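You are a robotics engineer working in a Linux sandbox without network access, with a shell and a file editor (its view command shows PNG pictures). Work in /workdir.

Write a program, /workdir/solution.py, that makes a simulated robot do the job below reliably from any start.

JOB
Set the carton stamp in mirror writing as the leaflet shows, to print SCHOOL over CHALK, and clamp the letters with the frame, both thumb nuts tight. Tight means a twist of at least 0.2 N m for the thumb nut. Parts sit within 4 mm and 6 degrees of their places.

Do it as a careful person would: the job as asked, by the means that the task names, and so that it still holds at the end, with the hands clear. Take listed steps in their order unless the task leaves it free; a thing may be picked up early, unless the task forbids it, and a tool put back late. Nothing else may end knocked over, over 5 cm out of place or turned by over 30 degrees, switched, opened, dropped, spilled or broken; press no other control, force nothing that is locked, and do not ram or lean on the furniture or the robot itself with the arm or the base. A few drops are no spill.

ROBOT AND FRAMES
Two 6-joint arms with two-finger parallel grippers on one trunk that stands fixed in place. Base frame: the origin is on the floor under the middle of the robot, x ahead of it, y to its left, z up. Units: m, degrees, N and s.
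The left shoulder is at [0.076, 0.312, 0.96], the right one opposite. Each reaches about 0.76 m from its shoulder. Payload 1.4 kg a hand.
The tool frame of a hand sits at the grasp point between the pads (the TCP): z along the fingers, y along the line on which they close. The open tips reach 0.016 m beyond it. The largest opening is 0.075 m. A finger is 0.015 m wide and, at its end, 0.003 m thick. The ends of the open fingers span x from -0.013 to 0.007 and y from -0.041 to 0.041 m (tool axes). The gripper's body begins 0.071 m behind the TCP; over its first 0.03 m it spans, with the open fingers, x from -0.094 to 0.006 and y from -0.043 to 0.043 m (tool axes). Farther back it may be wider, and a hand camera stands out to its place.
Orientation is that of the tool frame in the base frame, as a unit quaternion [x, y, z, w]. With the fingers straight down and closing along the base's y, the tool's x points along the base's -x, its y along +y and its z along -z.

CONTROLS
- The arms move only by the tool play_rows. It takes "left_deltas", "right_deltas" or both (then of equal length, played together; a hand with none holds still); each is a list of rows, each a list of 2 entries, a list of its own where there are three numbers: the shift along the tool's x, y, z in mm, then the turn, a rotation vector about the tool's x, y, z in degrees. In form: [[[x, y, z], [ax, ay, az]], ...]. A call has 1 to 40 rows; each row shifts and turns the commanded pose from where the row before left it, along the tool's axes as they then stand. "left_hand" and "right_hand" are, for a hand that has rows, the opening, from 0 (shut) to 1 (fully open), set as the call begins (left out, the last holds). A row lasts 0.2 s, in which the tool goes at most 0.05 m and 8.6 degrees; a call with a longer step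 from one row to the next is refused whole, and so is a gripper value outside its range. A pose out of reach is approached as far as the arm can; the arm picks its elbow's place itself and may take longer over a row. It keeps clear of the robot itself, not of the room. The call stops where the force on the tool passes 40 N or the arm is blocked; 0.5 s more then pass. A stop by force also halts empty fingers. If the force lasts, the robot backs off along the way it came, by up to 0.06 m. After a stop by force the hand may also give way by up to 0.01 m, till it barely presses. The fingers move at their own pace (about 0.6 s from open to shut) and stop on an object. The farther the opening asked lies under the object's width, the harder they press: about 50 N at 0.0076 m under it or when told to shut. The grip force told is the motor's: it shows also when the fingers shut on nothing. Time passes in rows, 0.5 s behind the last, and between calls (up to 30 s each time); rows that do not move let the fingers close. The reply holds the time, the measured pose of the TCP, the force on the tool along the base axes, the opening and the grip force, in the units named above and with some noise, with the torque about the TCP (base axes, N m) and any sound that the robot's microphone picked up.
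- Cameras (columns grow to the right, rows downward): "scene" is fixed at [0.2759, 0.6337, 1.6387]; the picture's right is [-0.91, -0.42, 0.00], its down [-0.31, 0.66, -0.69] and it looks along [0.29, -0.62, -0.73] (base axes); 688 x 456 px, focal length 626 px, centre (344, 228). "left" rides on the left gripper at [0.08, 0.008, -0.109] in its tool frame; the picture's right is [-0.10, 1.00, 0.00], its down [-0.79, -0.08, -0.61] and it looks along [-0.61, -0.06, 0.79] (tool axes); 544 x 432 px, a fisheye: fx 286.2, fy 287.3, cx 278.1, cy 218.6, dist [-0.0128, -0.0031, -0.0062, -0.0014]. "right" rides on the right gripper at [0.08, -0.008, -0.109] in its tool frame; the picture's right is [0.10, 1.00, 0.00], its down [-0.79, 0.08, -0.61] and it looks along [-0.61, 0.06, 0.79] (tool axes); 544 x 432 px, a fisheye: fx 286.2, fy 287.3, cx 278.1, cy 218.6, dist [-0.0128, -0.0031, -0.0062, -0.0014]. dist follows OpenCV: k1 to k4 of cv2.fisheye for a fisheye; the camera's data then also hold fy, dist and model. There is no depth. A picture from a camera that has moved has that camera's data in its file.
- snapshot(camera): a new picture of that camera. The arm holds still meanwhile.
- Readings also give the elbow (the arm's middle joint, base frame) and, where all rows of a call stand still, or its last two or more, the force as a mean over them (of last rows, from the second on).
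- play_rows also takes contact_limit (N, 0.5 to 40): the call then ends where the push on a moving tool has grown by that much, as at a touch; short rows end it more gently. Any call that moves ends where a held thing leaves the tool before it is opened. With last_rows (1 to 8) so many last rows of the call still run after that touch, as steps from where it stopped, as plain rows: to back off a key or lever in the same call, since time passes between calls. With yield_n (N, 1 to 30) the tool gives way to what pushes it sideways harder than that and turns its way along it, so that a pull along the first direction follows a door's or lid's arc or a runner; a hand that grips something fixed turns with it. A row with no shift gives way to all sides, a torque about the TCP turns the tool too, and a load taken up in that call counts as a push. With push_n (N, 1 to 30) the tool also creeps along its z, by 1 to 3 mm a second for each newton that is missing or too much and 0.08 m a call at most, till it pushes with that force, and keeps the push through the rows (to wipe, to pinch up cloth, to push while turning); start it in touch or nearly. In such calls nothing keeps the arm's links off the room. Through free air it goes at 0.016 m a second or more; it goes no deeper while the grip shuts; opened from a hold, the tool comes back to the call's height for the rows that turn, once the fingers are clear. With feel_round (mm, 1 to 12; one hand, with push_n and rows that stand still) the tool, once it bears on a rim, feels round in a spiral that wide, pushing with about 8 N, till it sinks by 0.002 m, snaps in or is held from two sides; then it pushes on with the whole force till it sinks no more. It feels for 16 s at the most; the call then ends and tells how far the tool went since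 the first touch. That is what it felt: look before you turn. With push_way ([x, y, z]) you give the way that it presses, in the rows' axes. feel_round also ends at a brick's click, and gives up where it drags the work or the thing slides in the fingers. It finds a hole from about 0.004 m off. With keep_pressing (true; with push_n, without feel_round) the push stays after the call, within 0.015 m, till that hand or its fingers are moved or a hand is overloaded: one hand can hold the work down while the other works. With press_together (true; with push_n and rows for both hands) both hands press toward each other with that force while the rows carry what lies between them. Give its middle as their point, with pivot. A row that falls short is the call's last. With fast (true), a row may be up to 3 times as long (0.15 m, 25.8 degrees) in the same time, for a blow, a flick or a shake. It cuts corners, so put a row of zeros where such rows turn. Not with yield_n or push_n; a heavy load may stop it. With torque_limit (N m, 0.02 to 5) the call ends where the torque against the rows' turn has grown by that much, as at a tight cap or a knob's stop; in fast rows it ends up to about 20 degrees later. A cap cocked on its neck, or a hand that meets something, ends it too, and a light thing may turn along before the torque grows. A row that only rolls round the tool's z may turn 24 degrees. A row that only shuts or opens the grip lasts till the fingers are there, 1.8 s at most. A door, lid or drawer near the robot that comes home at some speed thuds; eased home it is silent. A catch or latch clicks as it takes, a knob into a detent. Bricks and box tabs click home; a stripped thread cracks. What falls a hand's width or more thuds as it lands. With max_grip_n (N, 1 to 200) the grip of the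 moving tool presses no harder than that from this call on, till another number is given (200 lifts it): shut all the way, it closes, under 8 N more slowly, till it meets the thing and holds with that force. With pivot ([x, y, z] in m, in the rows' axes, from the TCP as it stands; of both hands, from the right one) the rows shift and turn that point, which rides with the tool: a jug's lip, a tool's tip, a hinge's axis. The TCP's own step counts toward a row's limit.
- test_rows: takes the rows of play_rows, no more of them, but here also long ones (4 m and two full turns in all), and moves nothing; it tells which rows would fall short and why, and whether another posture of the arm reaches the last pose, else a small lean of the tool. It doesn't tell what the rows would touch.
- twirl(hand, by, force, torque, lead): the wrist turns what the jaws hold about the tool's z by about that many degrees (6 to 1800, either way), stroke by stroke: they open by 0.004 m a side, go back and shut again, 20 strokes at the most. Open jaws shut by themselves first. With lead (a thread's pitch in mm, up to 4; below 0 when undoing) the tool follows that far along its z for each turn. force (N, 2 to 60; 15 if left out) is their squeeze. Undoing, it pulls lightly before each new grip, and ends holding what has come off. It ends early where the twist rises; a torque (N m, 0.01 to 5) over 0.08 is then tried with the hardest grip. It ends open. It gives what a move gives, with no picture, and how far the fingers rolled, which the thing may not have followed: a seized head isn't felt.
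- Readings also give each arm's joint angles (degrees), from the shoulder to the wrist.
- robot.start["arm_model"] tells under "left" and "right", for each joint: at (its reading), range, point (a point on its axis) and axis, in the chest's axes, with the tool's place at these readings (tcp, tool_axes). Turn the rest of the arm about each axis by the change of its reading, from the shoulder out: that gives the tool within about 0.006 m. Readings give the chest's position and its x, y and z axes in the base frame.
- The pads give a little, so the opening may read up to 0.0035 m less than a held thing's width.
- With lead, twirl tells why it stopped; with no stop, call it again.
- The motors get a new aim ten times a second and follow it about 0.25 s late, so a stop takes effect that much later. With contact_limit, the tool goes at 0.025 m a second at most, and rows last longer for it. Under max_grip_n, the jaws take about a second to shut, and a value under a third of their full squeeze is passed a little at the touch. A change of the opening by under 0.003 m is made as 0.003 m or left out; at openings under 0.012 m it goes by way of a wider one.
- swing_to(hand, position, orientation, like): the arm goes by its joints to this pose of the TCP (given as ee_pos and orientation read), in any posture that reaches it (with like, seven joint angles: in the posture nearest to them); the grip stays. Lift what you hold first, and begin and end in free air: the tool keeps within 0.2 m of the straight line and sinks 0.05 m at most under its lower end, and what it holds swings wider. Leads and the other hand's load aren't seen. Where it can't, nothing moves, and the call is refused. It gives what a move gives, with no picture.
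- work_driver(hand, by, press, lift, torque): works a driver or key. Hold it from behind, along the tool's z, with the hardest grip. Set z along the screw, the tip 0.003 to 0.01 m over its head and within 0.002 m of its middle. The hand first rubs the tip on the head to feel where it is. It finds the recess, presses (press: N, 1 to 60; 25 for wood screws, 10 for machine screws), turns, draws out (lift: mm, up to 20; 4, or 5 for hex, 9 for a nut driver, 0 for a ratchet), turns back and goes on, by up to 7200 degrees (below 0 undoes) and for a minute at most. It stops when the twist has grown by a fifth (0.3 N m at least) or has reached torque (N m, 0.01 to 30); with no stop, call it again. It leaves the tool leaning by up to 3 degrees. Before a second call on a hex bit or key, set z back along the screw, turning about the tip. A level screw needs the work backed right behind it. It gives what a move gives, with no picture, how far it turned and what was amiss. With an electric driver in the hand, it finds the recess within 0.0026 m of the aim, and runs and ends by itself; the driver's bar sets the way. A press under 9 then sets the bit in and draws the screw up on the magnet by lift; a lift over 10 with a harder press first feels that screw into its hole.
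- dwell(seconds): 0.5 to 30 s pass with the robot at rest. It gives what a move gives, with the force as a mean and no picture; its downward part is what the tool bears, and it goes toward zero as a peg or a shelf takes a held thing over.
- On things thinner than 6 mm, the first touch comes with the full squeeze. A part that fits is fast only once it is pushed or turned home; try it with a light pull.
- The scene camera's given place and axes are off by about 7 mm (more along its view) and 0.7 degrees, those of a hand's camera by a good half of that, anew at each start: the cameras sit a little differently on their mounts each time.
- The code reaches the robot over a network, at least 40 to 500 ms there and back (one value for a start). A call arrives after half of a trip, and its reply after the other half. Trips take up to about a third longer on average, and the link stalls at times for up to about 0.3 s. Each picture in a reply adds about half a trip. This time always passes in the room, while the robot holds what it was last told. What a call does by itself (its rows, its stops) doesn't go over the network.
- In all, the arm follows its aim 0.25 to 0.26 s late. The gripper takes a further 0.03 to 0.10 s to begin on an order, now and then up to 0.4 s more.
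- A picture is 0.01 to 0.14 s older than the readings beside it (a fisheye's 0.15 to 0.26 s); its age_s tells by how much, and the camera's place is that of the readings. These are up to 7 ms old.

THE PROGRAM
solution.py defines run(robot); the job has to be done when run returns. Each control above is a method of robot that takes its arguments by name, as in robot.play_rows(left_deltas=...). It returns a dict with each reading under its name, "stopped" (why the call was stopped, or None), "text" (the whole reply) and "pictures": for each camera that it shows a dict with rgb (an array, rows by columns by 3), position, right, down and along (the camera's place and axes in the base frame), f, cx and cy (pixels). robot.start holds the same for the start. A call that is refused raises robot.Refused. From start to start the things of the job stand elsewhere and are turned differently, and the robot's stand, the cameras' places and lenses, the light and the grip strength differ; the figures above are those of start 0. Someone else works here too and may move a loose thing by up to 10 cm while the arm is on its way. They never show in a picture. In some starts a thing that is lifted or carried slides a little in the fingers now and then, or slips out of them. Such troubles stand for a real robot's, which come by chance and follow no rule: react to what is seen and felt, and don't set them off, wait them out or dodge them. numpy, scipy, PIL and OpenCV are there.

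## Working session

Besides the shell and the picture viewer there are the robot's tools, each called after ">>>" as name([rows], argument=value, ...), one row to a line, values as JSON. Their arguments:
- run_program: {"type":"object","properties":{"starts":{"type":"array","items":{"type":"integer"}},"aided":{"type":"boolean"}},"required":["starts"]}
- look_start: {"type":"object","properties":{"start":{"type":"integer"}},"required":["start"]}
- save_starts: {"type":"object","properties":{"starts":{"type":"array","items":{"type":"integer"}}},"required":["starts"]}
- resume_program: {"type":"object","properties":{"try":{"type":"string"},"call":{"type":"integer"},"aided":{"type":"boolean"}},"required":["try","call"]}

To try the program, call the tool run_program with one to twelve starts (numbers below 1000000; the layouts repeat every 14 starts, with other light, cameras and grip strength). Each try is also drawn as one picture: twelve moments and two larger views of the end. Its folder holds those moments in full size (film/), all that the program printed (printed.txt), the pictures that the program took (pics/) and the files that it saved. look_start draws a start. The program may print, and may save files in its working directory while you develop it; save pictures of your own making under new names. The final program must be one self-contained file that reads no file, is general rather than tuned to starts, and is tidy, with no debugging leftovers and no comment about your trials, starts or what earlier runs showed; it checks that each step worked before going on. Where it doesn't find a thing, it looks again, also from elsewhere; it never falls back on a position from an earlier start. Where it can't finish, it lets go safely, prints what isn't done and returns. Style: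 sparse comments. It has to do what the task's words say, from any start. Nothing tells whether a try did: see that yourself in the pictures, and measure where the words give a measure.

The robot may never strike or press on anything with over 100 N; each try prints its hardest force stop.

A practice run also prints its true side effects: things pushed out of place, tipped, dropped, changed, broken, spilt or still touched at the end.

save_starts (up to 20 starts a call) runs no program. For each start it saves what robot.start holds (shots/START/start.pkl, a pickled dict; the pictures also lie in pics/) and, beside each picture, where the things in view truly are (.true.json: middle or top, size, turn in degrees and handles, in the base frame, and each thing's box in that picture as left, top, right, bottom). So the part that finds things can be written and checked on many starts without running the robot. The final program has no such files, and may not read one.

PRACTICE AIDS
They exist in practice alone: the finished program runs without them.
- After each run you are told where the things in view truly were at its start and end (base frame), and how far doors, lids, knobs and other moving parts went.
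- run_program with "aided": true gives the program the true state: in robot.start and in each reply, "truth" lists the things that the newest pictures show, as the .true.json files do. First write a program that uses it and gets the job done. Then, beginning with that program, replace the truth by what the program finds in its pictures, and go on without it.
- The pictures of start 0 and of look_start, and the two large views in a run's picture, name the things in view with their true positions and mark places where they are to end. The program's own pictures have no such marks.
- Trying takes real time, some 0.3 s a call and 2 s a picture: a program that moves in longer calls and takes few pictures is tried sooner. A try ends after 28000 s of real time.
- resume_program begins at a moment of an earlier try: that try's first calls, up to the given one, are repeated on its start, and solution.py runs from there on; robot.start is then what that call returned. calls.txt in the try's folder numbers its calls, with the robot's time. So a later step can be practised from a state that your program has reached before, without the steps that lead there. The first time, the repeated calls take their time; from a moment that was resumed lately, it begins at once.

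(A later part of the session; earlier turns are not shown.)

```bash
cd /workdir && cat src/d_loc.py src/e_arm.py src/f_plan.py
```

```text
# ---------------------------------------------------------------- where the hands truly are

def find_mount(pictures, tool, opening):
    """The camera's pose in the tool frame, from the fingers' silhouette."""
    view = View(dict(pictures[0], rgb=np.max([p['rgb'] for p in pictures], 0)))
    view.pose = inverse(tool) @ view.pose
    fingers = Thing('hand', np.eye(4), hand_shape(opening, hiding=False))
    fit = Fit([Sight(view, [fingers])], view.pose[:3, 3], spread_of(4, 4, 4, 0.3, 0.3, 0.3), search=3000)
    return inverse(fit.motion) @ view.pose, fit.match


class ArmError:
    """Gaussian process for the twist from the read pose of a tool to its true pose."""
    FIXED = np.array([1.0, 1.2, 1.2, 1.8, 1.8, 1.8]) * DEG
    SMOOTH = np.array([0.15, 0.5, 0.5, 0.6, 0.6, 0.4]) * DEG
    PLAY = np.array([0.13, 0.06, 0.06, 0.12, 0.12, 0.12]) * DEG
    SCALE, STAND, FLOOR = 1.0, np.diag([14, 14, 2, 0, 0, 0]) * MM, np.diag([0.4 * MM] * 3 + [0.1 * DEG] * 3)

    def __init__(self, side):
        self.side, self.seen, self.solved = side, [], None

    def kernel(self, qa, Ja, qb, Jb):
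        near = np.exp(-0.5 * (length(qa[:, None] - qb) / self.SCALE) ** 2)[..., None]
        K = np.einsum('aik,abk,bjk->aibj', Ja, self.FIXED ** 2 + near * self.SMOOTH ** 2, Jb, optimize=True)
        return (K + self.STAND[:, None] ** 2).reshape(6 * len(qa), -1)

    def play(self, J):
        return J * self.PLAY ** 2 @ J.T + self.FLOOR ** 2

    def learn(self, read, true, covariance):
        q = solve_arm(self.side, read)[0]
        J = jacobian(self.side, q)
        self.seen = self.seen[-79:] + [(q, J, twist_between(read, true), covariance + self.play(J))]
        q, J, twists, noise = map(np.array, zip(*self.seen))
        K = self.kernel(q, J, q, J)
        for k, block in enumerate(noise):
            K[6 * k:6 * k + 6, 6 * k:6 * k + 6] += block
        self.solved = q, J, np.linalg.inv(K), twists.ravel()

    def predict(self, read):
        q = solve_arm(self.side, read)[0]
        J = jacobian(self.side, q)
        mean, covariance = np.zeros(6), self.kernel(q[None], J[None], q[None], J[None]) + self.play(J)
        if self.solved:
            qs, Js, weights, twists = self.solved
            cross = self.kernel(q[None], J[None], qs, Js)
            mean, covariance = cross @ weights @ twists, covariance - cross @ weights @ cross.T
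        return mean, covariance


def find_hand(view, mount, guess, covariance, landmarks, others, opening):
    """The true tool pose for a picture; leaves the view posed accordingly."""
    view.hand, best = Thing('hand', guess, hand_shape(opening)), None
    for widen, search in ((1, 1500), (1, 6000), (2.5, 9000)):
        tool, spread = guess, np.linalg.cholesky(covariance) * widen
        for step in range(2):
            view.pose, view.hand.pose = tool @ mount, tool
            fit = Fit([Sight(view, landmarks, others)], tool[:3, 3], spread, *((0, (2, 1.5)) if step else (search,)))
            tool = inverse(fit.motion) @ tool
        if best is None or fit.match > best[1].match + 0.02:
            best = tool, fit
        if best[1].match > 0.62:
            break
    view.pose, view.hand.pose = best[0] @ mount, best[0]
    return best


# ---------------------------------------------------------------- moving an arm

OPEN = 0.075
DITHER = np.array([1.1, -1.8, 1.8, -1.3, 1.3, 1.3]) * DEG
FADING = (1 - np.arange(7) / 6) * (-1) ** np.arange(7)
STIFFNESS = np.array([80, 80, 80, 12, 10, 10])  # of the joints, N m per radian
MOST_BIAS = np.repeat([0.02, 4 * DEG], 3)


def row_between(A, B):
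    D = inverse(A) @ B
    return [(D[:3, 3] / MM).tolist(), Rotation.from_matrix(D[:3, :3]).as_rotvec(degrees=True).tolist()]


def line(A, B, step=0.045, angle=8 * DEG):
    twist = twist_between(A, B)
    count = max(1, int(np.ceil(max(length(twist[:3]) / step, length(twist[3:]) / angle))))
    return [nudged(A, twist * (k + 1) / count) for k in range(count)]


def joint_line(side, A, B):
    a, b = solve_arm(side, A)[0], solve_arm(side, B)[0]
    count = int(max(abs(b - a).max() / (8 * DEG), length((B - A)[:3, 3]) / 0.045)) + 1
    return [chain(side, a + (b - a) * k / count)[-1] for k in range(1, count)] + [B]


def within_reach(side, pose, spare=5 * MM):
    inward = unit((arm_base(side) - pose[:3, 3]) * (1, 1, 0))
    for _ in range(60):
        if solve_arm(side, pose)[1] > spare:
            break
        pose = shift(*inward * 2 * MM) @ pose
    return pose


class Arm:
    """Takes true tool poses and plays the commands that should lead to them."""

    def __init__(self, robot, side):
        self.robot, self.side, self.reply = robot, side, robot.start
        self.command, self.bias = self.read, np.zeros(6)
        self.home = hand_pose((0.28, 0.42 * SIDES[side], 1.0), 0)
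        self.mount = inverse(self.read) @ View(robot.start['pictures'][side]).pose
        self.held = self.grip = None
        self.forget()

    def forget(self):
        self.error, self.fix = ArmError(self.side), (self.read, np.zeros(6))

    @property
    def read(self):
        return read_pose(self.reply, self.side)

    @property
    def opening(self):
        return self.reply[self.side + '_grip_width']

    @property
    def twist(self):
        return self.reply[self.side + '_moment'][2]

    def offset(self, read):
        """The model's twist from read to true, plus what the last picture showed beyond it if that was near."""
        near = np.exp(-(length(twist_between(read, self.fix[0]) * [1, 1, 1, 0.2, 0.2, 0.2]) / 0.08) ** 2)
        return self.error.predict(read)[0] + self.fix[1] * near * 0.7

    @property
    def pose(self):
        return nudged(self.read, self.offset(self.read))

    def command_for(self, pose, push=(0, 0, 0), shake=0.0):
        """The command that leads to a pose and bears on from there with a force."""
        read = nudged(pose, -self.offset(nudged(pose, -self.offset(pose))))
        q = solve_arm(self.side, within_reach(self.side, nudged(read, self.bias), 2 * MM))[0]
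        q = q + np.dot(push, jacobian(self.side, q)[:3]) / STIFFNESS + DITHER * shake
        return chain(self.side, np.clip(q, JOINT_LOW, JOINT_HIGH))[-1]

    def saw(self, pose, covariance):
        self.error.learn(self.read, pose, covariance)
        self.fix = self.read, twist_between(self.read, pose) - self.error.predict(self.read)[0]

    def play(self, commands, opening=None, **options):
        """Returns why the arm stopped early, or None."""
        steps = [self.command]
        for command in commands:
            steps += line(steps[-1], command, 0.049, 8.5 * DEG)
        if opening is not None:
            options[self.side + '_hand'] = float(np.clip(opening / OPEN, 0, 1))
        for k in range(0, len(steps) - 1, 40):
            part = steps[k:k + 41]
            try:
                self.reply = self.robot.play_rows(**{self.side + '_deltas': [row_between(*pair) for pair in zip(part, part[1:])]}, **options)
            except self.robot.Refused as refusal:
                return str(refusal)
            stopped = self.reply['stopped'] or ('the pose is out of reach' if 'out of reach' in self.reply['text'] else None)
            self.command = self.read if stopped else part[-1]
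            if stopped:
                return stopped
        return None

    def move(self, poses, shake=True, rest=1, push=(0, 0, 0), jitter=0.0, **options):
        """A fading shake at the end, or a jitter all the way, frees the sticking joints."""
        shakes = [jitter * (-1) ** k for k in range(len(poses), 0, -1)] + list(FADING) * shake + [0] * rest
        poses = list(poses) + [poses[-1]] * len(shakes)
        return self.play([self.command_for(pose, push, amount) for pose, amount in zip(poses, shakes)], **options)

    def settle(self, goal, tolerance=2 * MM, most=np.inf):
        """Goes to a goal in free air and learns what the command is off by; a miss beyond the most means a touch."""
        for _ in range(3):
            stopped = self.move(line(self.pose, goal, 0.02))
            miss = twist_between(self.pose, goal)
            if stopped or length(miss[:3]) > most:
                self.miss = miss  # DEV
                return stopped or 'something is in the way'
            lag = twist_between(self.read, self.command) - self.bias
            self.bias = np.clip(self.bias + lag * (0.6 if length(lag[:3]) < 4 * MM else 0.9), -MOST_BIAS, MOST_BIAS)
            if length(lag[:3]) < tolerance:
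                break
        return None

    def shut(self):
        return self.play([self.command] * 3, opening=0)

    def open(self, opening):
        """Lets go, and stops pressing on anything."""
        return self.move([self.pose], shake=False, rest=2, opening=opening)

    def picture(self):
        return self.robot.snapshot(camera=self.side)['pictures'][self.side]


# ---------------------------------------------------------------- planning

def hand_cloud(opening):
    """Points round a hand, with more room the farther they are from its tips."""
    points = []
    for z in (16, 11, 5, -2, -9, -16, -24, -32, -45, -58):
        front, thick = (np.interp(-z, -FINGER[:, 0], FINGER[:, k]) for k in (1, 2))
        room = (16 - z) * 0.05
        points += [(x, s * (opening / MM / 2 + y), z) for x in np.linspace(front - room, min(FINGER_BACK, 21 - z) + room, 3 - int(front / 18))
                   for y in (0, thick + room) for s in (-1, 1)]
    points += itertools.product(np.linspace(-98, 10, 7), np.linspace(-47, 47, 6), [-67])
    points += itertools.product((-100, 14), np.linspace(-66, 66, 7), (-100, -140))
    lens = shift(*CAMERA / MM) @ turn(1, -37.7 * DEG)
    points += list(apply(lens, list(itertools.product((-14, 14), (-22, -7, 7, 22), (-24, -10, 4)))))
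    return np.array(points) * MM


# Leaflet and cloths stand beyond the board: their keep-out blocks, from the holder's middle.
SURROUNDINGS = [solid(box(135, 500, -300, 100), 740, 810), solid(box(-300, 500, -700, -490), 740, 810),
                *(solid(box(150 + 10 * k, 500, 50, 650), 740, 770 + 30 * k) for k in range(10))]


class Ground:
    """Height map of what a hand has to keep clear of; what is clear can be left straight up."""
    CELL, SIZE, MARGINS = 2 * MM, (450, 700), (2, 4, 8, 16)

    def __init__(self, station, things, failures):
        self.failures = failures
        self.corner = station.pose[:2, 3] - np.array(self.SIZE) * self.CELL / 2
        heights = np.full(self.SIZE, TABLE_Z, np.float32)
        solids = [apply(t.pose, s) for t in [station, *things] for s in t.shape.solids] + [apply(station.pose, s) for s in SURROUNDINGS]
        for s in sorted(solids, key=lambda s: s[:, 2].max()):
            cv2.fillConvexPoly(heights, cv2.convexHull(self.cells(s)[:, ::-1].copy()), s[:, 2].max())
        self.heights = {m: cv2.dilate(heights, cv2.getStructuringElement(cv2.MORPH_ELLIPSE, (m + 1, m + 1))) for m in (0, *self.MARGINS)}

    def cells(self, points):
        return np.clip(np.rint((points[..., :2] - self.corner) / self.CELL).astype(np.int32), 0, np.array(self.SIZE, np.int32) - 1)

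    def under(self, points, margin=0):
        cells = self.cells(points)
        return self.heights[margin][cells[..., 0], cells[..., 1]]

    def clearance(self, poses, cloud, margin, floor=TABLE_Z):
        points = cloud @ poses[..., :3, :3].swapaxes(-1, -2) + poses[..., None, :3, 3]
        return (points[..., 2] - np.maximum(self.under(points, margin), floor)).min(-1)

    def toll(self, side, poses):
        """Extra cost for poses like those at which the arm has been stopped."""
        gaps = [(poses - pose)[..., :3, :] * [[2, 2, 2, 25], [2, 2, 2, 25], [2, 2, 2, 0]] for arm, pose in self.failures if arm == side]
        return sum(2 * np.exp(-(gap ** 2).sum((-2, -1))) for gap in gaps)


HOVER = shift(z=0.04)
BLOCK_TOPS = BOARD_Z + 0.031
TRUNK = 0.215


def strain(side, poses, ground=None, opening=None):
    """How awkward tool poses are: 0 is easy, 1 is worth a detour, inf is impossible."""
    cost = np.full(poses.shape[:-2], np.inf)
    across = -SIDES[side] * (poses[..., 1, 3] - 0.1 * poses[..., 1, 2])
    steep = (poses[..., 2, 2] < -0.5) & (across < 0.18)
    for part in (CAMERA, (-CRANK, 0, -HAND)):
        steep &= abs(poses[..., :2, :3] @ part + poses[..., :2, 3]).max(-1) > TRUNK
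    steep[steep] = reachable(side, poses[steep]) & reachable(side, HOVER @ poses[steep], spare=6 * MM, slack=2 * DEG)
    poses = poses[steep]
    q, spare = solve_arm(side, poses)
    price = (0.4 * np.exp(-spare / 0.025) + 0.4 * np.exp(-np.minimum(q - JOINT_LOW, JOINT_HIGH - q).min(-1) / (6 * DEG))
             + 0.25 * (poses[:, 2, 0] + 0.3) ** 2 + 1.5 * poses[:, 2, 1] ** 2)
    if ground:
        price += ground.toll(side, poses)
        tight, cloud = np.ones(len(poses), bool), hand_cloud(opening)
        for margin, toll in ((8, 0.4), (4, 1.5), (2, np.inf)):
            tight[tight] = ground.clearance(poses[tight], cloud, margin) < 0.5 * MM
            price[tight] += toll
    cost[steep] = price
    return cost


STEP = 7.5 * DEG
PINCH = shift(2 * MM, 0, -11.5 * MM)
PLAY = 13 * MM


def grasps(kind):
    """Tool poses in a thing's frame, by way of closing and by angle of approach, and the width for each way.

    The first two ways hold a block off its middle, so that the fingers don't touch its neighbour in the row."""
    if kind == NUT:
        ways = [((0, 0, 9.7), heading, 25.5) for heading in (90, -90)]
    else:
        ways = [((0, y, 17), heading, 26) for y in (5.5, 0) for heading in (90, -90)] + [((0, 0, 17), heading, 20) for heading in (0, 180)]
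    return (np.array([[hand_pose(np.array(point) * MM, heading * DEG, k * STEP) @ PINCH for k in range(48)] for point, heading, _ in ways]),
            [width * MM for *_, width in ways])


def twins(kind, pose):
    """All poses in which a thing is the same."""
    count = 24 if kind == NUT else 2 if kind in (BLANK, UNREAD, FRAME, 'H', 'O') else 1
    return np.array([pose @ turn(2, 2 * np.pi * k / count) for k in range(count)])


def free_spots(station, ground, count=14):
    """Well spread places on the board to set a thing down."""
    grid = apply(station.pose, [(x, y, BOARD_Z) for x in np.arange(-0.16, 0.1, 0.015) for y in np.arange(-0.315, 0.32, 0.015)
                                if abs(y) > 0.14])
    for room in (30, 20, 10):
        ring = np.c_[circle(room * MM, 12), np.zeros(12)]
        free = grid[(ground.under(grid[:, None] + np.vstack([ring, ring / 2]), 16) < BOARD_Z + MM).all(1)]
        if len(free) > 2 * count:
            break
    spots = list(free[np.argsort(np.hypot(free[:, 0], free[:, 1]))[:1]])
    while 0 < len(spots) < count:
        spots.append(free[np.argmax(length(free[:, None] - spots).min(1) * (0.8 - np.hypot(free[:, 0], free[:, 1])))])
    return spots


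def quirks(count):
    """Small departures from a square grasp, and their prices."""
    twists = RNG.uniform(-1, 1, (count, 6)) * (4 * MM, 0, 2 * MM, 20 * DEG, 4 * DEG, 20 * DEG) - (0, 0, 2 * MM, 0, 0, 0)
    twists[:, 3::2] *= RNG.uniform(0.2, 1, (count, 1))
    return (np.array([motion(twist, -PINCH[:3, 3]) for twist in twists]),
            0.3 + (length(twists[:, 3::2]) / (20 * DEG)) ** 2 + 0.2 * (length(twists[:, :3]) / (5 * MM)) ** 2)


Step = collections.namedtuple('Step', 'side start grasp width target last cost')


def plan(thing, goals, prices, station, ground, direct=True):
    """The first transfer on the best way to one of the goals, by way of the board where one grasp won't do."""
    holds, widths = grasps(thing.kind)

    def costs(poses, ground, quirk=np.eye(4)):
        return np.stack([np.stack([strain(side, poses[..., None, :, :] @ way @ quirk, ground, width + PLAY)
                                   for way, width in zip(holds, widths)], -2) for side in SIDES], -3)

    def best(table):
        return np.unravel_index(np.argmin(table), table.shape)

    starts = twins(thing.kind, thing.pose)
    here, quirk = costs(starts, ground), np.eye(4)
    final = costs(goals, None) + np.reshape(prices, (-1, 1, 1, 1))
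    final[:, :, 2:] = final[..., 6:] = np.inf
    finish, relay = final.min(0), np.full(here.shape[1:], np.inf)
    spots = [] if direct and (here + finish).min() < 1.2 else free_spots(station, ground)
    if spots:
        rests = [np.eye(4)]
        if tilt_of(thing.pose) > 100 * DEG:
            rests += [shift(z=0.0127 if thing.kind == NUT else 0.0098) @ turn(0, s * np.pi / 2) @ shift(z=-0.01) for s in (-1, 1)]
        nodes = np.array([shift(*spot) @ turn(2, yaw) @ rest for spot in spots for yaw in np.arange(0, 360, 20) * DEG for rest in rests])
        there, leans = costs(nodes, ground), np.arange(-3, 4)
        put = np.array([np.roll(there, -k, -1) + 0.15 * k ** 2 for k in leans])
        for _ in range(3):
            onward = put + 1 + (there + np.minimum(finish, relay)).min((1, 2, 3))[:, None, None, None]
            relay = onward.min((0, 1))
    finish = finish if direct else finish + np.inf
    total = here + np.minimum(finish, relay)
    if spots and total.min() > np.min(relay, where=np.isfinite(relay), initial=9) + 1.5:
        options, tolls = quirks(600 // len(starts[::2]))
        odd = costs(starts[::2], ground, options[:, None, None]) + relay + tolls[:, None, None, None, None]
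        if odd.min() < total.min():
            k = best(odd)[0]
            starts, total, quirk, finish = starts[::2], odd[k], options[k], finish + np.inf
    if not np.isfinite(total.min()):
        return None
    start, arm, way, angle = best(total)
    grasp, last = holds[way, angle] @ quirk, finish[arm, way, angle] <= relay[arm, way, angle]
    if last:
        target = goals[np.argmin(final[:, arm, way, angle])]
    else:
        lean, node = best(onward[..., arm, way, angle])
        target = nodes[node] @ holds[way, (angle + leans[lean]) % 48] @ inverse(holds[way, angle])
    return Step(list(SIDES)[arm], starts[start], grasp, widths[way], target, last, total.min())


def route(side, start, goal, ground, cloud):
    """Up, across at the lowest safe height, and down."""
    for height in np.arange(min(start[2, 3], goal[2, 3]), 1.05, 0.01):
        a, b = (within_reach(side, shift(z=max(0, height - T[2, 3])) @ T) for T in (start, goal))
        across = joint_line(side, a, b)
        if ground.clearance(np.array(line(a, across[0], 0.01) + [T for pair in zip(across, across[1:]) for T in line(*pair, 0.015)]),
                            cloud, 16, BLOCK_TOPS).min() > 20 * MM:
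            break
    return line(start, a, 0.025) + [a] + across + [b] + line(b, goal, 0.025)


GAZES = np.array([hand_pose((0, 0, 0), heading * DEG, pitch * DEG) for heading in range(-120, 121, 15) for pitch in range(0, 46, 5)])


def viewpoint(point, stand_off, tolls, views, station, ground):
    """An arm and a tool pose that show the point and the holder, from another side than the earlier views."""
    poses = shift(*point) @ GAZES @ shift(z=-stand_off)
    eyes = poses[:, :3, :3] @ CAMERA + poses[:, :3, 3]
    ring = (point + np.c_[circle(0.016, 6), np.zeros(6)])[:, None]
    lines = ring + (eyes[:, None, None] - ring) * np.linspace(0.05, 0.6, 15)[:, None]
    gaze = unit(point - eyes)
    cost = 2 * (lines[..., 2] < ground.under(lines)).any(-1).mean(-1) + 0.5 * length(gaze - unit(apply(station.pose, RIM_Z * UP) - eyes)) ** 2
    cost += sum(1.5 * np.exp(-(length(gaze - unit(point - view.pose[:3, 3])) / 0.5) ** 2) for view in views)
    cost[ground.clearance(poses, hand_cloud(OPEN), 16, BLOCK_TOPS) < 18 * MM] = np.inf
    costs = {side: cost + toll + strain(side, poses) + ground.toll(side, poses) for side, toll in tolls.items()}
    side = min(costs, key=lambda side: costs[side].min())
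    return (side, poses[np.argmin(costs[side])]) if np.isfinite(costs[side].min()) else None


EAR_WIDTH, NUT_WIDTH, NUT_OPENING = 0.04, 0.0255, 0.046


def plan_frame(frame, seat, ground):
    """The frame is taken by an ear, and rolled a little where the hand can't reach the seat upright."""
    holds = np.array([hand_pose((0, -0.086, z * MM), np.pi / 2, pitch * DEG) @ PINCH for z in (4, 6.5) for pitch in range(-10, 46, 5)])
    rolls = np.arange(13)
    targets = np.array([seat @ turn(1, -roll * DEG) @ turn(2, end) for roll in rolls for end in (0, np.pi)])
    steps = []
    for side, start in itertools.product(SIDES, twins(FRAME, frame.pose)):
        there = strain(side, targets[:, None] @ holds) + np.repeat(rolls / 5, 2)[:, None] ** 2
        costs = there + strain(side, start @ holds, ground, EAR_WIDTH + 2 * PLAY) + np.repeat([0, 0.3], len(holds) // 2)
        target, hold = np.unravel_index(np.argmin(costs), costs.shape)
        steps.append(Step(side, start, holds[hold], EAR_WIDTH, targets[target], True, costs.min()))
    step = min(steps, key=lambda step: step.cost)
    return step if np.isfinite(step.cost) else None


def plan_strokes(point, ground):
    """An arm, and the tool poses in which it circles the point clockwise, leaning so that it reaches, its tips at that height."""
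    options = []
    for side, pitch in itertools.product(SIDES, range(15, 51, 5)):
        poses = np.array([hand_pose(point, heading * DEG, pitch * DEG) @ PINCH for heading in range(136, -137, -8)])
        poses[:, 2, 3] += point[2] - apply(poses[0], hand_cloud(0))[:, 2].min()
        costs = np.minimum(strain(side, poses, ground, NUT_OPENING), 1e3)
        for count in range(6, 17):
            means = np.convolve(costs, np.ones(count) / count, 'valid')
            options.append((means.min() - 0.06 * count, side, poses[np.argmin(means):][:count]))
    cost, side, arc = min(options, key=lambda option: option[0])
    return (side, arc) if cost < 10 else None
```

```bash
cd /workdir && cat src/g_find.py src/h_bench.py
```

```text
# ---------------------------------------------------------------- finding things

def edge_scores(view, shape, poses, offsets, count=70):
    """How close the edges of a shape lie to those of the picture, for each pose and offset: sum of hits, and samples."""
    rows = shape.edges[RNG.permutation(len(shape.edges))[:2 * count]]
    back = poses[:, :3, :3].swapaxes(1, 2)
    points, first, second = rows[:, :3] @ back + poses[:, None, :3, 3], rows[:, 3:6] @ back, rows[:, 6:9] @ back
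    toward = view.pose[:3, 3] - points
    a, b = (first * toward).sum(-1), (second * toward).sum(-1)
    shown = (a * b < 0) & (rows[:, 11] == 0) | (np.minimum(a, b) > 0) & (rows[:, 10] >= 0)
    shown &= view.inside(view.project(points))
    owner, points, tangents = np.nonzero(shown)[0], points[shown], np.cross(first[shown], second[shown])
    pixels, middle = view.project(points), poses[:, :3, 3].mean(0)
    normals = (view.project(points + tangents * 1e-4) - pixels)[:, ::-1] * (1, -1)
    moves = view.project(middle + offsets) - view.project(middle)
    gaps = view.gap_at(np.float32(pixels[:, None]) + np.float32(moves), normals[:, None])
    total = np.zeros((len(poses), len(offsets)))
    np.add.at(total, owner, 1 / (1 + (gaps / 1.8) ** 2))
    return total, np.bincount(owner, minlength=len(poses))[:, None]


PLATE_GRID = np.stack(np.meshgrid(np.arange(-11.5, 11.6, 0.5), np.arange(-8.75, 8.8, 0.5), [30.2], indexing='ij'), -1).reshape(47, 36, 3) * MM


def standard(a):
    a = a - a.mean((-2, -1), keepdims=True)
    return a / (np.sqrt((a * a).sum((-2, -1), keepdims=True)) + 1e-9)


def stencil(glyph):
    canvas = np.zeros((47 * 4, 36 * 4), np.float32)
    cv2.fillPoly(canvas, [np.int32((np.array(outline) * 8 + (71.5, 93.5)) * 16) for outline in glyph], 1, shift=4)
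    return standard(cv2.GaussianBlur(cv2.resize(canvas, (36, 47), interpolation=cv2.INTER_AREA), (0, 0), 1.3))


STENCILS = np.array([[stencil(glyph), stencil(glyph)[::-1, ::-1]] for glyph in GLYPHS.values()])


def read_glyph(views, thing, others):
    """How well each letter, as it stands and turned round, agrees with what the block's plate shows."""
    agreement, total = np.zeros(STENCILS.shape[:2]), 1e-9
    for view in views:
        toward = view.pose[:3, 3] - apply(thing.pose, PLATE_GRID[23, 18])
        facing = unit(toward) @ thing.pose[:3, 2]
        if facing > 0.3 and view.visible(apply(thing.pose, PLATE_GRID[6::17, 5::13].reshape(-1, 3)), others).all():
            plates = [apply(thing.pose, PLATE_GRID + (x, y, 0)) for x in (-MM, 0, MM) for y in (-MM, 0, MM)]
            colours = view.sample(view.project(np.array(plates)))
            ink = standard(0.5 * colours[..., 2] - colours[..., 0] - 0.5 * colours[..., 1])
            weight = (facing / length(toward)) ** 4
            agreement, total = agreement + weight * np.einsum('sij,gtij->sgt', ink, STENCILS).max(0), total + weight
    return agreement / total


def refit(views, thing, others, spread, pivot=None, search=800):
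    """Corrects a thing's pose, and notes how well it then matches."""
    pivot = thing.centre if pivot is None else pivot
    for stage in ((search, (4, 3, 2, 1.5) if search else (2.5, 2, 1.5)), (0, (2, 1.5))):
        fit = Fit([Sight(view, [thing], others) for view in views], pivot, spread, *stage)
        thing.pose = fit.motion @ thing.pose
    thing.match, thing.evidence, thing.shown = fit.match, (fit.hits - 0.4).sum(), len(fit.hits)
    return thing


def lettered(views, block, others):
    """The block with its letter, if that can be read."""
    agreement = read_glyph(views, block, others)
    letter, turned = np.unravel_index(np.argmax(agreement), agreement.shape)
    if agreement.max() < 0.72:
        return None
    return refit(views, Thing(list(GLYPHS)[letter], block.pose @ turn(2, np.pi * turned)), others, spread_of(0.5, 0.5, 0.3, 0.5, 0.5, 1), search=0)


def lying(rest, turns):
    return np.array([turn(2, yaw) @ rest for yaw in np.arange(0, turns, 10) * DEG])


SIDE, OVER = turn(0, np.pi / 2), turn(0, np.pi)
ANYHOW = np.array([rigid(R, (0, 0, 0)) for R in Rotation.random(1200, 1).as_matrix()])
# Kind, orientations, and whether it then lies flat.
UPRIGHT = [('letter', lying(np.eye(4), 180), True), (BLANK, lying(np.eye(4), 180), True), (NUT, lying(np.eye(4), 1), True),
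           (NUT, lying(OVER, 1), True)]
TIPPED = [(NUT, lying(SIDE, 360), True), (NUT, ANYHOW[:250], False), (BLANK, lying(SIDE, 360), True),
          (BLANK, lying(turn(1, 98.6 * DEG), 360), True), (BLANK, lying(OVER, 180), True), ('letter', ANYHOW, False), (BLANK, ANYHOW, False)]
# A block is nearly a cube, so one fit stands for a dozen.
ALIKE = [shift(z=0.0128) @ turn(0, a * DEG) @ turn(1, b * DEG) @ turn(2, c * DEG) @ shift(z=-0.0128)
         for a, b in ((0, 0), (90, 0), (180, 0), (270, 0), (0, 90), (0, 270)) for c in (0, 90)]
OFFSETS = np.array([(x, y, 0) for x in np.arange(-17.5, 18, 2.5) for y in np.arange(-17.5, 18, 2.5) if np.hypot(x, y) < 18.5]) * MM


def candidates(views, seed, levels, ways, others):
    """The best fitting things for each way of lying near the seed."""
    for (kind, turns, flat), level in itertools.product(ways, levels):
        shape, poses = SHAPES[kind], turns.copy()
        poses[:, :2, 3] = seed[:2] - (turns[:, :3, :3] @ shape.centre)[:, :2]
        poses[:, 2, 3] = level - (turns[:, 2, :3] @ shape.corners.T).min(1)
        scores = [edge_scores(view, shape, poses, OFFSETS, 70 if flat else 40) for view in views[:3]]
        scores = sum(total for total, _ in scores) / (sum(count for _, count in scores) + 10)
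        for k in np.argsort(-scores.max(1))[:2 if flat else 3]:
            thing = Thing(kind, shift(*OFFSETS[np.argmax(scores[k])]) @ poses[k])
            yield refit(views, thing, others, spread_of(2, 2, 0.4, 0.5, 0.5, 5) if flat else spread_of(2, 2, 2, 8, 8, 8), search=0 if flat else 600)


def identify(views, seed, levels, others, anyhow):
    """The thing that explains the pictures best near the seed."""
    def best(things):
        return max(things, key=lambda thing: thing.evidence)

    def first_read(things):
        blocks = sorted((t for t in things if t.kind == 'letter' and t.match > 0.3), key=lambda t: -t.evidence)
        return next((t for t in (lettered(views, block, others) for block in blocks[:3]) if t and t.match > 0.4), None)

    found = list(candidates(views, seed, levels, UPRIGHT, others))
    letter = first_read(found)
    if not anyhow or letter and letter.match > 0.6:
        return letter or best(found)
    found += candidates(views, seed, levels, TIPPED, others)
    block = best(t for t in found if t.kind != NUT)
    found += [refit(views, Thing(kind, block.pose @ change), others, spread_of(2, 2, 2, 4, 4, 4), search=400)
              for change in ALIKE for kind in (BLANK, 'letter')]
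    return first_read(found) or best(found)


def aligned(view, thing, others):
    """The view with the small error of its place taken up, so that it shows the thing where it is said to be."""
    seen, view = refit([view], Thing(thing.kind, thing.pose), others, spread_of(2.5, 2.5, 0, 0, 0, 0)), copy.copy(view)
    view.pose = thing.pose @ inverse(seen.pose) @ view.pose
    return view


def plain(thing):
    """Whether a find is beyond doubt."""
    return thing.match > 0.5 if thing.kind in GLYPHS else thing.kind == NUT and thing.match > 0.66


class Clutter:
    """Where on the table the pictures show edges of many directions that no known thing accounts for."""
    CELL, LOW, SIZE, LEVEL = 0.004, np.array([-0.236, -0.48]), np.array([94, 240]), BOARD_Z + 0.012

    def __init__(self, views, station, known):
        cells = np.moveaxis(np.indices(self.SIZE), 0, -1).reshape(-1, 2)
        self.places = apply(station.pose, np.c_[self.LOW + cells * self.CELL, np.full(len(cells), self.LEVEL)])
        self.untried, self.votes = np.ones(len(cells), bool), []
        for view in views:
            eye, away = view.pose[:3, 3], length(self.places - view.pose[:3, 3])
            weight = (away < 0.36) * view.visible(self.places, known, -2 * MM) / away ** 2
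            pixels = np.argwhere(view.gaps.min(0) == 0)
            rays = view.rays(pixels[:, ::-1])
            reach = (self.LEVEL - eye[2]) / np.minimum(rays[:, 2], -0.01)
            points = eye + rays * reach[:, None]
            cell = np.rint((apply(inverse(station.pose), points)[:, :2] - self.LOW) / self.CELL).astype(int)
            keep = (cell >= 0).all(1) & (cell < self.SIZE).all(1) & (reach < 0.38)
            keep[keep] = view.visible(points[keep], known, -3 * MM)
            v, u = pixels[keep].T
            mass = np.minimum(view.steepness[v, u] / 300, 1) ** 2 * reach[keep] / view.focal[0] / MM
            self.votes.append([view, weight, points[keep], cell[keep] @ (self.SIZE[1], 1), mass, np.exp(2j * np.pi * view.ways[v, u] / view.BINS)])

    def explain(self, thing):
        self.untried &= length((self.places - thing.centre)[:, :2]) > 0.02
        for view, _, points, _, mass, _ in self.votes:
            eye = view.pose[:3, 3]
            mass *= view.visible(points + (points - eye) * 0.2, [thing], -3 * MM)

    def hottest(self):
        total = weights = 0
        for _, weight, _, cell, mass, phase in self.votes:
            sums = [cv2.GaussianBlur(np.bincount(cell, mass * part, len(weight)).reshape(self.SIZE) * 1.0, (0, 0), 2.8).ravel()
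                    for part in (1, phase.real, phase.imag)]
            total, weights = total + weight * np.sqrt(np.maximum(sums[0] - np.hypot(*sums[1:]), 0)), weights + weight
        self.heat = total / (weights + 3) * self.untried
        k = np.argmax(self.heat)
        self.untried &= length(self.places - self.places[k]) > 0.016
        return self.places[k], self.heat[k]


def views_of(point, views, others, count=4):
    near = sorted(views, key=lambda view: length(view.pose[:3, 3] - point))
    return [view for view in near if length(view.pose[:3, 3] - point) < 0.42 and view.visible(point[None] + 0.01 * UP, others)[0]][:count]


def scan(view, kind, low, high, yaws, others, spread):
    """The best match for a large thing that lies flat somewhere between two corners."""
    found = []
    for x, y in itertools.product(*(np.arange(a, b + 0.02, 0.025) for a, b in zip(low[:2], high))):
        poses = np.array([shift(x, y, low[2]) @ turn(2, yaw) for yaw in yaws])
        total, count = edge_scores(view, SHAPES[kind], poses, OFFSETS[::3], 150)
        scores = total / (count + 30)
        k, j = np.unravel_index(np.argmax(scores), scores.shape)
        found.append((scores[k, j], shift(*OFFSETS[3 * j]) @ poses[k]))
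    found.sort(key=lambda f: -f[0])
    return max((refit([view], Thing(kind, pose), others, spread, search=1500) for _, pose in found[:8]), key=lambda thing: thing.evidence)


# ---------------------------------------------------------------- keeping track of things

ROWS = [(ROW_X, ['S', 'C', 'H', 'O', 'O', 'L']), (-ROW_X, ['C', 'H', 'A', 'L', 'K', BLANK])]
PARTS = collections.Counter([kind for _, row in ROWS for kind in row] + [NUT, NUT])
SURVEY = [(0.035, 0.17), (0.09, 0.04), (0.025, 0.33), (-0.135, 0.33), (-0.115, 0.17)]
ON_RESTS = shift(-0.135, 0, REST_Z)


class Mishap(Exception):
    """A step went wrong; it may be tried again."""


class Bench:
    """Moves the hands' cameras about, and knows where things are."""

    def __init__(self, robot):
        self.robot, self.arms = robot, {side: Arm(robot, side) for side in SIDES}
        self.station = self.frame = self.busy = self.aim = None
        self.things, self.done, self.losses, self.empties, self.failures = [], [], [], [], []

    @property
    def loose(self):
        return [t for t in self.things if t not in self.done and t is not self.frame]

    def others(self, *without):
        return [t for t in (self.station, *self.things) if t not in without]

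    def ground(self, *without):
        return Ground(self.station, [t for t in self.things if t not in without], self.failures)

    def check(self, arm, stopped):
        if stopped:
            self.note('miss', getattr(arm, 'miss', None), arm.bias)  # DEV
            self.failures += [self.aim] if self.aim else []
            raise Mishap(f'the {arm.side} arm stopped: {stopped}')

    def travel(self, arm, goal, opening=None):
        if self.busy not in (arm, None):
            self.park()
        self.busy, self.aim = arm, (arm.side, goal)
        cloud = hand_cloud(max(arm.opening, opening or 0))
        if arm.held:
            cloud = np.vstack([cloud, apply(arm.grip, arm.held.shape.corners)])
        path = route(arm.side, arm.pose, within_reach(arm.side, goal), self.ground(arm.held), cloud)
        self.check(arm, arm.move(path, shake=False, rest=2, opening=opening))
        self.stat('travel', twist_between(path[-1], arm.pose))  # DEV

    def hover(self, arm, goal, opening=None):
        self.travel(arm, goal, opening)
        self.check(arm, arm.settle(within_reach(arm.side, goal), 6 * MM))

    def park(self):
        if self.busy:
            self.travel(self.busy, self.busy.home)
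        self.busy = None

    def look(self, arm, picture=None):
        """Takes a picture and finds the hand's true pose from it."""
        view = View(picture or arm.picture())
        if arm.held:
            arm.held.pose = arm.pose @ arm.grip
        marks = [t for t in self.others(arm.held) if t in (self.station, self.frame)]
        pose, fit = find_hand(view, arm.mount, arm.pose, arm.error.predict(arm.read)[1], marks, self.others(*marks), arm.opening)
        view.match = fit.match
        if fit.match > 0.4:
            arm.saw(pose, fit.covariance * 4)
        view.hand.pose = pose if fit.match > 0.4 else arm.pose
        view.pose = view.hand.pose @ arm.mount
        return view

    def face(self, point, stand_off, views=(), sides=SIDES):
        """Brings a camera to bear on the point; returns its arm, or None."""
        tolls = {side: 0.5 * (self.arms[side] is not self.busy) for side in sides}
        choice = viewpoint(point, stand_off, tolls, views, self.station, self.ground())
        if choice:
            self.travel(self.arms[choice[0]], choice[1], OPEN)
            return self.busy
        return None

    def close_ups(self, point, count, stand_off=0.08):
        views = []
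        for _ in range(count):
            arm = self.face(point, stand_off, views) or self.face(point, stand_off + 0.06, views)
            if arm:
                views.append(self.look(arm))
        return views

    def find_station(self):
        """Finds the holder in the scene camera; the arms make way, to one side and another if need be."""
        best = Thing('station', np.eye(4))
        for x, y in ((0, 0), (-0.06, 0.1), (0.02, -0.24), (0, 0)):
            for side, arm in self.arms.items():
                self.check(arm, arm.move(joint_line(side, arm.pose, shift(x, y * SIDES[side]) @ arm.home), shake=False, rest=2))
            if best.match < 0.6:
                view = View(self.robot.snapshot(camera='scene')['pictures']['scene'])
                seen = scan(view, 'station', (0.4, -0.3, 0), (0.75, 0.25), np.arange(-15, 16, 3) * DEG, [], spread_of(5, 5, 5, 0.5, 0.5, 2))
                self.note('station', seen.match)  # DEV
                best = max(best, seen, key=lambda thing: thing.match)
            if best.match >= 0.6 and x == 0:
                break
        if best.match < 0.42:
            raise Mishap('the holder is not to be seen')
        self.station = Thing('station', shift(*best.pose[:2, 3]) @ turn(2, yaw_of(best.pose)))
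        self.frame = Thing(FRAME, self.station.pose @ ON_RESTS)
        self.things = [self.frame]

    def find_frame(self):
        """Looks for the frame round about where it was last seen."""
        frame, middle = self.frame, self.frame.centre
        self.things = [t for t in self.things if t is not frame]
        views = self.close_ups(middle, 3, 0.14)
        others, spread = self.others(), spread_of(6, 6, 8, 5, 5, 5)
        found = [refit(views, Thing(FRAME, frame.pose), others, spread, search=5000)]
        for view, level in itertools.product(views[:2], (REST_Z, BOARD_Z, RIM_Z + 0.012)):
            if max(thing.match for thing in found) < 0.55:
                seen = scan(view, FRAME, (*middle[:2] - 0.11, level), middle[:2] + 0.11, np.arange(0, 180, 6) * DEG, others, spread)
                found.append(refit(views, seen, others, spread, search=3000))
        seen = max(found, key=lambda thing: thing.evidence)
        self.note('frame', seen)  # DEV
        if seen.match < 0.42:
            raise Mishap('the frame is not to be found')
        frame.pose = seen.pose
        self.things.append(frame)

    def tour(self, earlier=()):
        """Brings each camera over its half of the board, place by place."""
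        for side, (x, y) in itertools.product(SIDES, SURVEY):
            point = apply(self.station.pose, (x, y * SIDES[side], BOARD_Z + 0.012))
            arm = self.face(point, 0.15, views_of(point, earlier, [], 1), [side])
            if arm:
                yield arm

    def calibrate(self):
        """Finds the cameras' mounts and the arms' errors from a first tour; returns its views."""
        shots = [(arm, arm.picture(), arm.reply) for arm in self.tour()]
        latest = {arm: arm.reply for arm in self.arms.values()}
        for arm in latest:
            pictures, replies = zip(*[shot[1:] for shot in shots if shot[0] is arm])
            arm.mount, match = find_mount(pictures, read_pose(replies[0], arm.side), replies[0][arm.side + '_grip_width'])
            self.note('mount', arm.side, match)  # DEV
        for last in (False, True):
            views, drifts = [], []
            for arm in latest:
                arm.forget()
            for arm, picture, arm.reply in shots:
                views.append(self.look(arm, picture))
                drifts.append(twist_between(arm.read, arm.pose)[:2])
            self.note('drift', np.mean(drifts, 0) * 1e3, *[v.match for v in views])  # DEV
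            if not last:
                for thing in self.others():
                    thing.pose = shift(*-np.mean(drifts, 0)) @ thing.pose
        for arm, reply in latest.items():
            arm.reply = reply
        return views

    def levels(self, point):
        """The heights on which a thing near the point may lie."""
        heights, counts = np.unique(self.ground(*self.loose).under(point + OFFSETS), return_counts=True)
        return heights[counts > 0.1 * len(OFFSETS)]

    def add(self, thing):
        """Notes a thing, instead of any loose one that was noted in its place."""
        if any(length(t.centre - thing.centre) < 0.014 for t in self.done):
            return False
        if any(t.kind == thing.kind and length(t.centre - thing.centre) < 0.006 for t in self.loose):
            return True
        self.things = [t for t in self.things if t not in self.loose or length(t.centre - thing.centre) > 0.018] + [thing]
        self.note('found', thing)  # DEV
        return True

    def discover(self, views, faintest, near=None):
        """Notes the things that are plain to see; returns the places in doubt with their odds."""
        clutter, doubts = Clutter(views, self.station, self.others()), []
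        if near is not None:
            clutter.untried &= length(clutter.places - near) < 0.13
        while True:
            seed, heat = clutter.hottest()
            if heat < faintest:
                return sorted(doubts, key=lambda doubt: -doubt[0])
            showing = views_of(seed, views, self.others())
            if showing:
                thing = identify(showing, seed, self.levels(seed), self.others(), False)
                if plain(thing) and self.add(thing):
                    clutter.explain(thing)
                else:
                    doubts.append((heat + thing.match - 0.5 * sum(length(place - seed) < 0.027 for place in self.empties), seed))

    def inspect(self, seed, views=None):
        """Looks closely at a place for a thing that lies in any way."""
        views = views or self.close_ups(seed, 3)
        if not views:
            return False
        levels, others = self.levels(seed), self.others()
        thing = identify(views, seed, levels, others, True)
        if 0.35 < thing.match < 0.62:
            self.note('inspect0', thing)  # DEV
            thing = identify([aligned(view, thing, others) for view in views], thing.centre, levels, others, True)
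        self.note('inspect', thing)  # DEV
        if thing.kind in (BLANK, 'letter') and tilt_of(thing.pose) > 40 * DEG:
            thing.kind = UNREAD
        return (thing.kind in GLYPHS or thing.match > 0.55 and thing.evidence > 30) and self.add(thing)

    def lacking(self):
        kinds = collections.Counter(t.kind for t in self.things)
        lack = PARTS - kinds
        return lack[NUT] + max(0, sum(lack.values()) - lack[NUT] - kinds[UNREAD])

    def survey(self, views):
        """Finds all loose things anew."""
        self.things = [t for t in self.things if t not in self.loose]
        if self.frame not in self.done and refit(views, self.frame, self.others(self.frame), spread_of(1, 1, 1, 0.3, 0.3, 1), search=0).match < 0.35:
            self.find_frame()
        tried = []
        for odds, seed in self.discover(views, 0.55):
            if len(tried) == 10 or odds < 1.65 and not self.lacking():
                break
            if all(length((place - seed)[:2]) > 0.027 for place in tried + [t.centre for t in self.loose]):
                tried.append(seed)
                self.note('doubt', odds)  # DEV
                if not self.inspect(seed):
                    self.empties.append(seed)

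    def comb(self, middle, half):
        """Searches the top of the holder or the frame, where clutter tells nothing."""
        views = self.close_ups(middle, 3, 0.1)
        places = [middle + (x, y, 0) for x in np.linspace(-0.04, 0.04, 4) for y in np.arange(-half, half + MM, 0.027)]
        for place in sorted(places, key=lambda place: length(place - (self.losses or [middle])[-1])):
            if self.lacking():
                self.inspect(place, views)

    def search(self):
        """Looks for what is lacking: where it was lost, then over the board, then on holder and frame."""
        if self.losses and self.lacking():
            place = self.losses[-1] * (1, 1, 0)
            place[2] = self.levels(place).max() + 0.012
            views = self.close_ups(place, 3)
            self.inspect(place, views)
            self.discover(views, 0.7)
        views = []
        for _ in range(2):
            if self.lacking():
                views = [self.look(arm) for arm in self.tour(views)]
                self.survey(views)
            for middle in (apply(self.station.pose, (0, 0, RIM_Z + 0.012)), self.frame.centre + 0.016 * UP):
                if self.lacking():
                    self.comb(middle, 0.108)
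        self.losses = []
```

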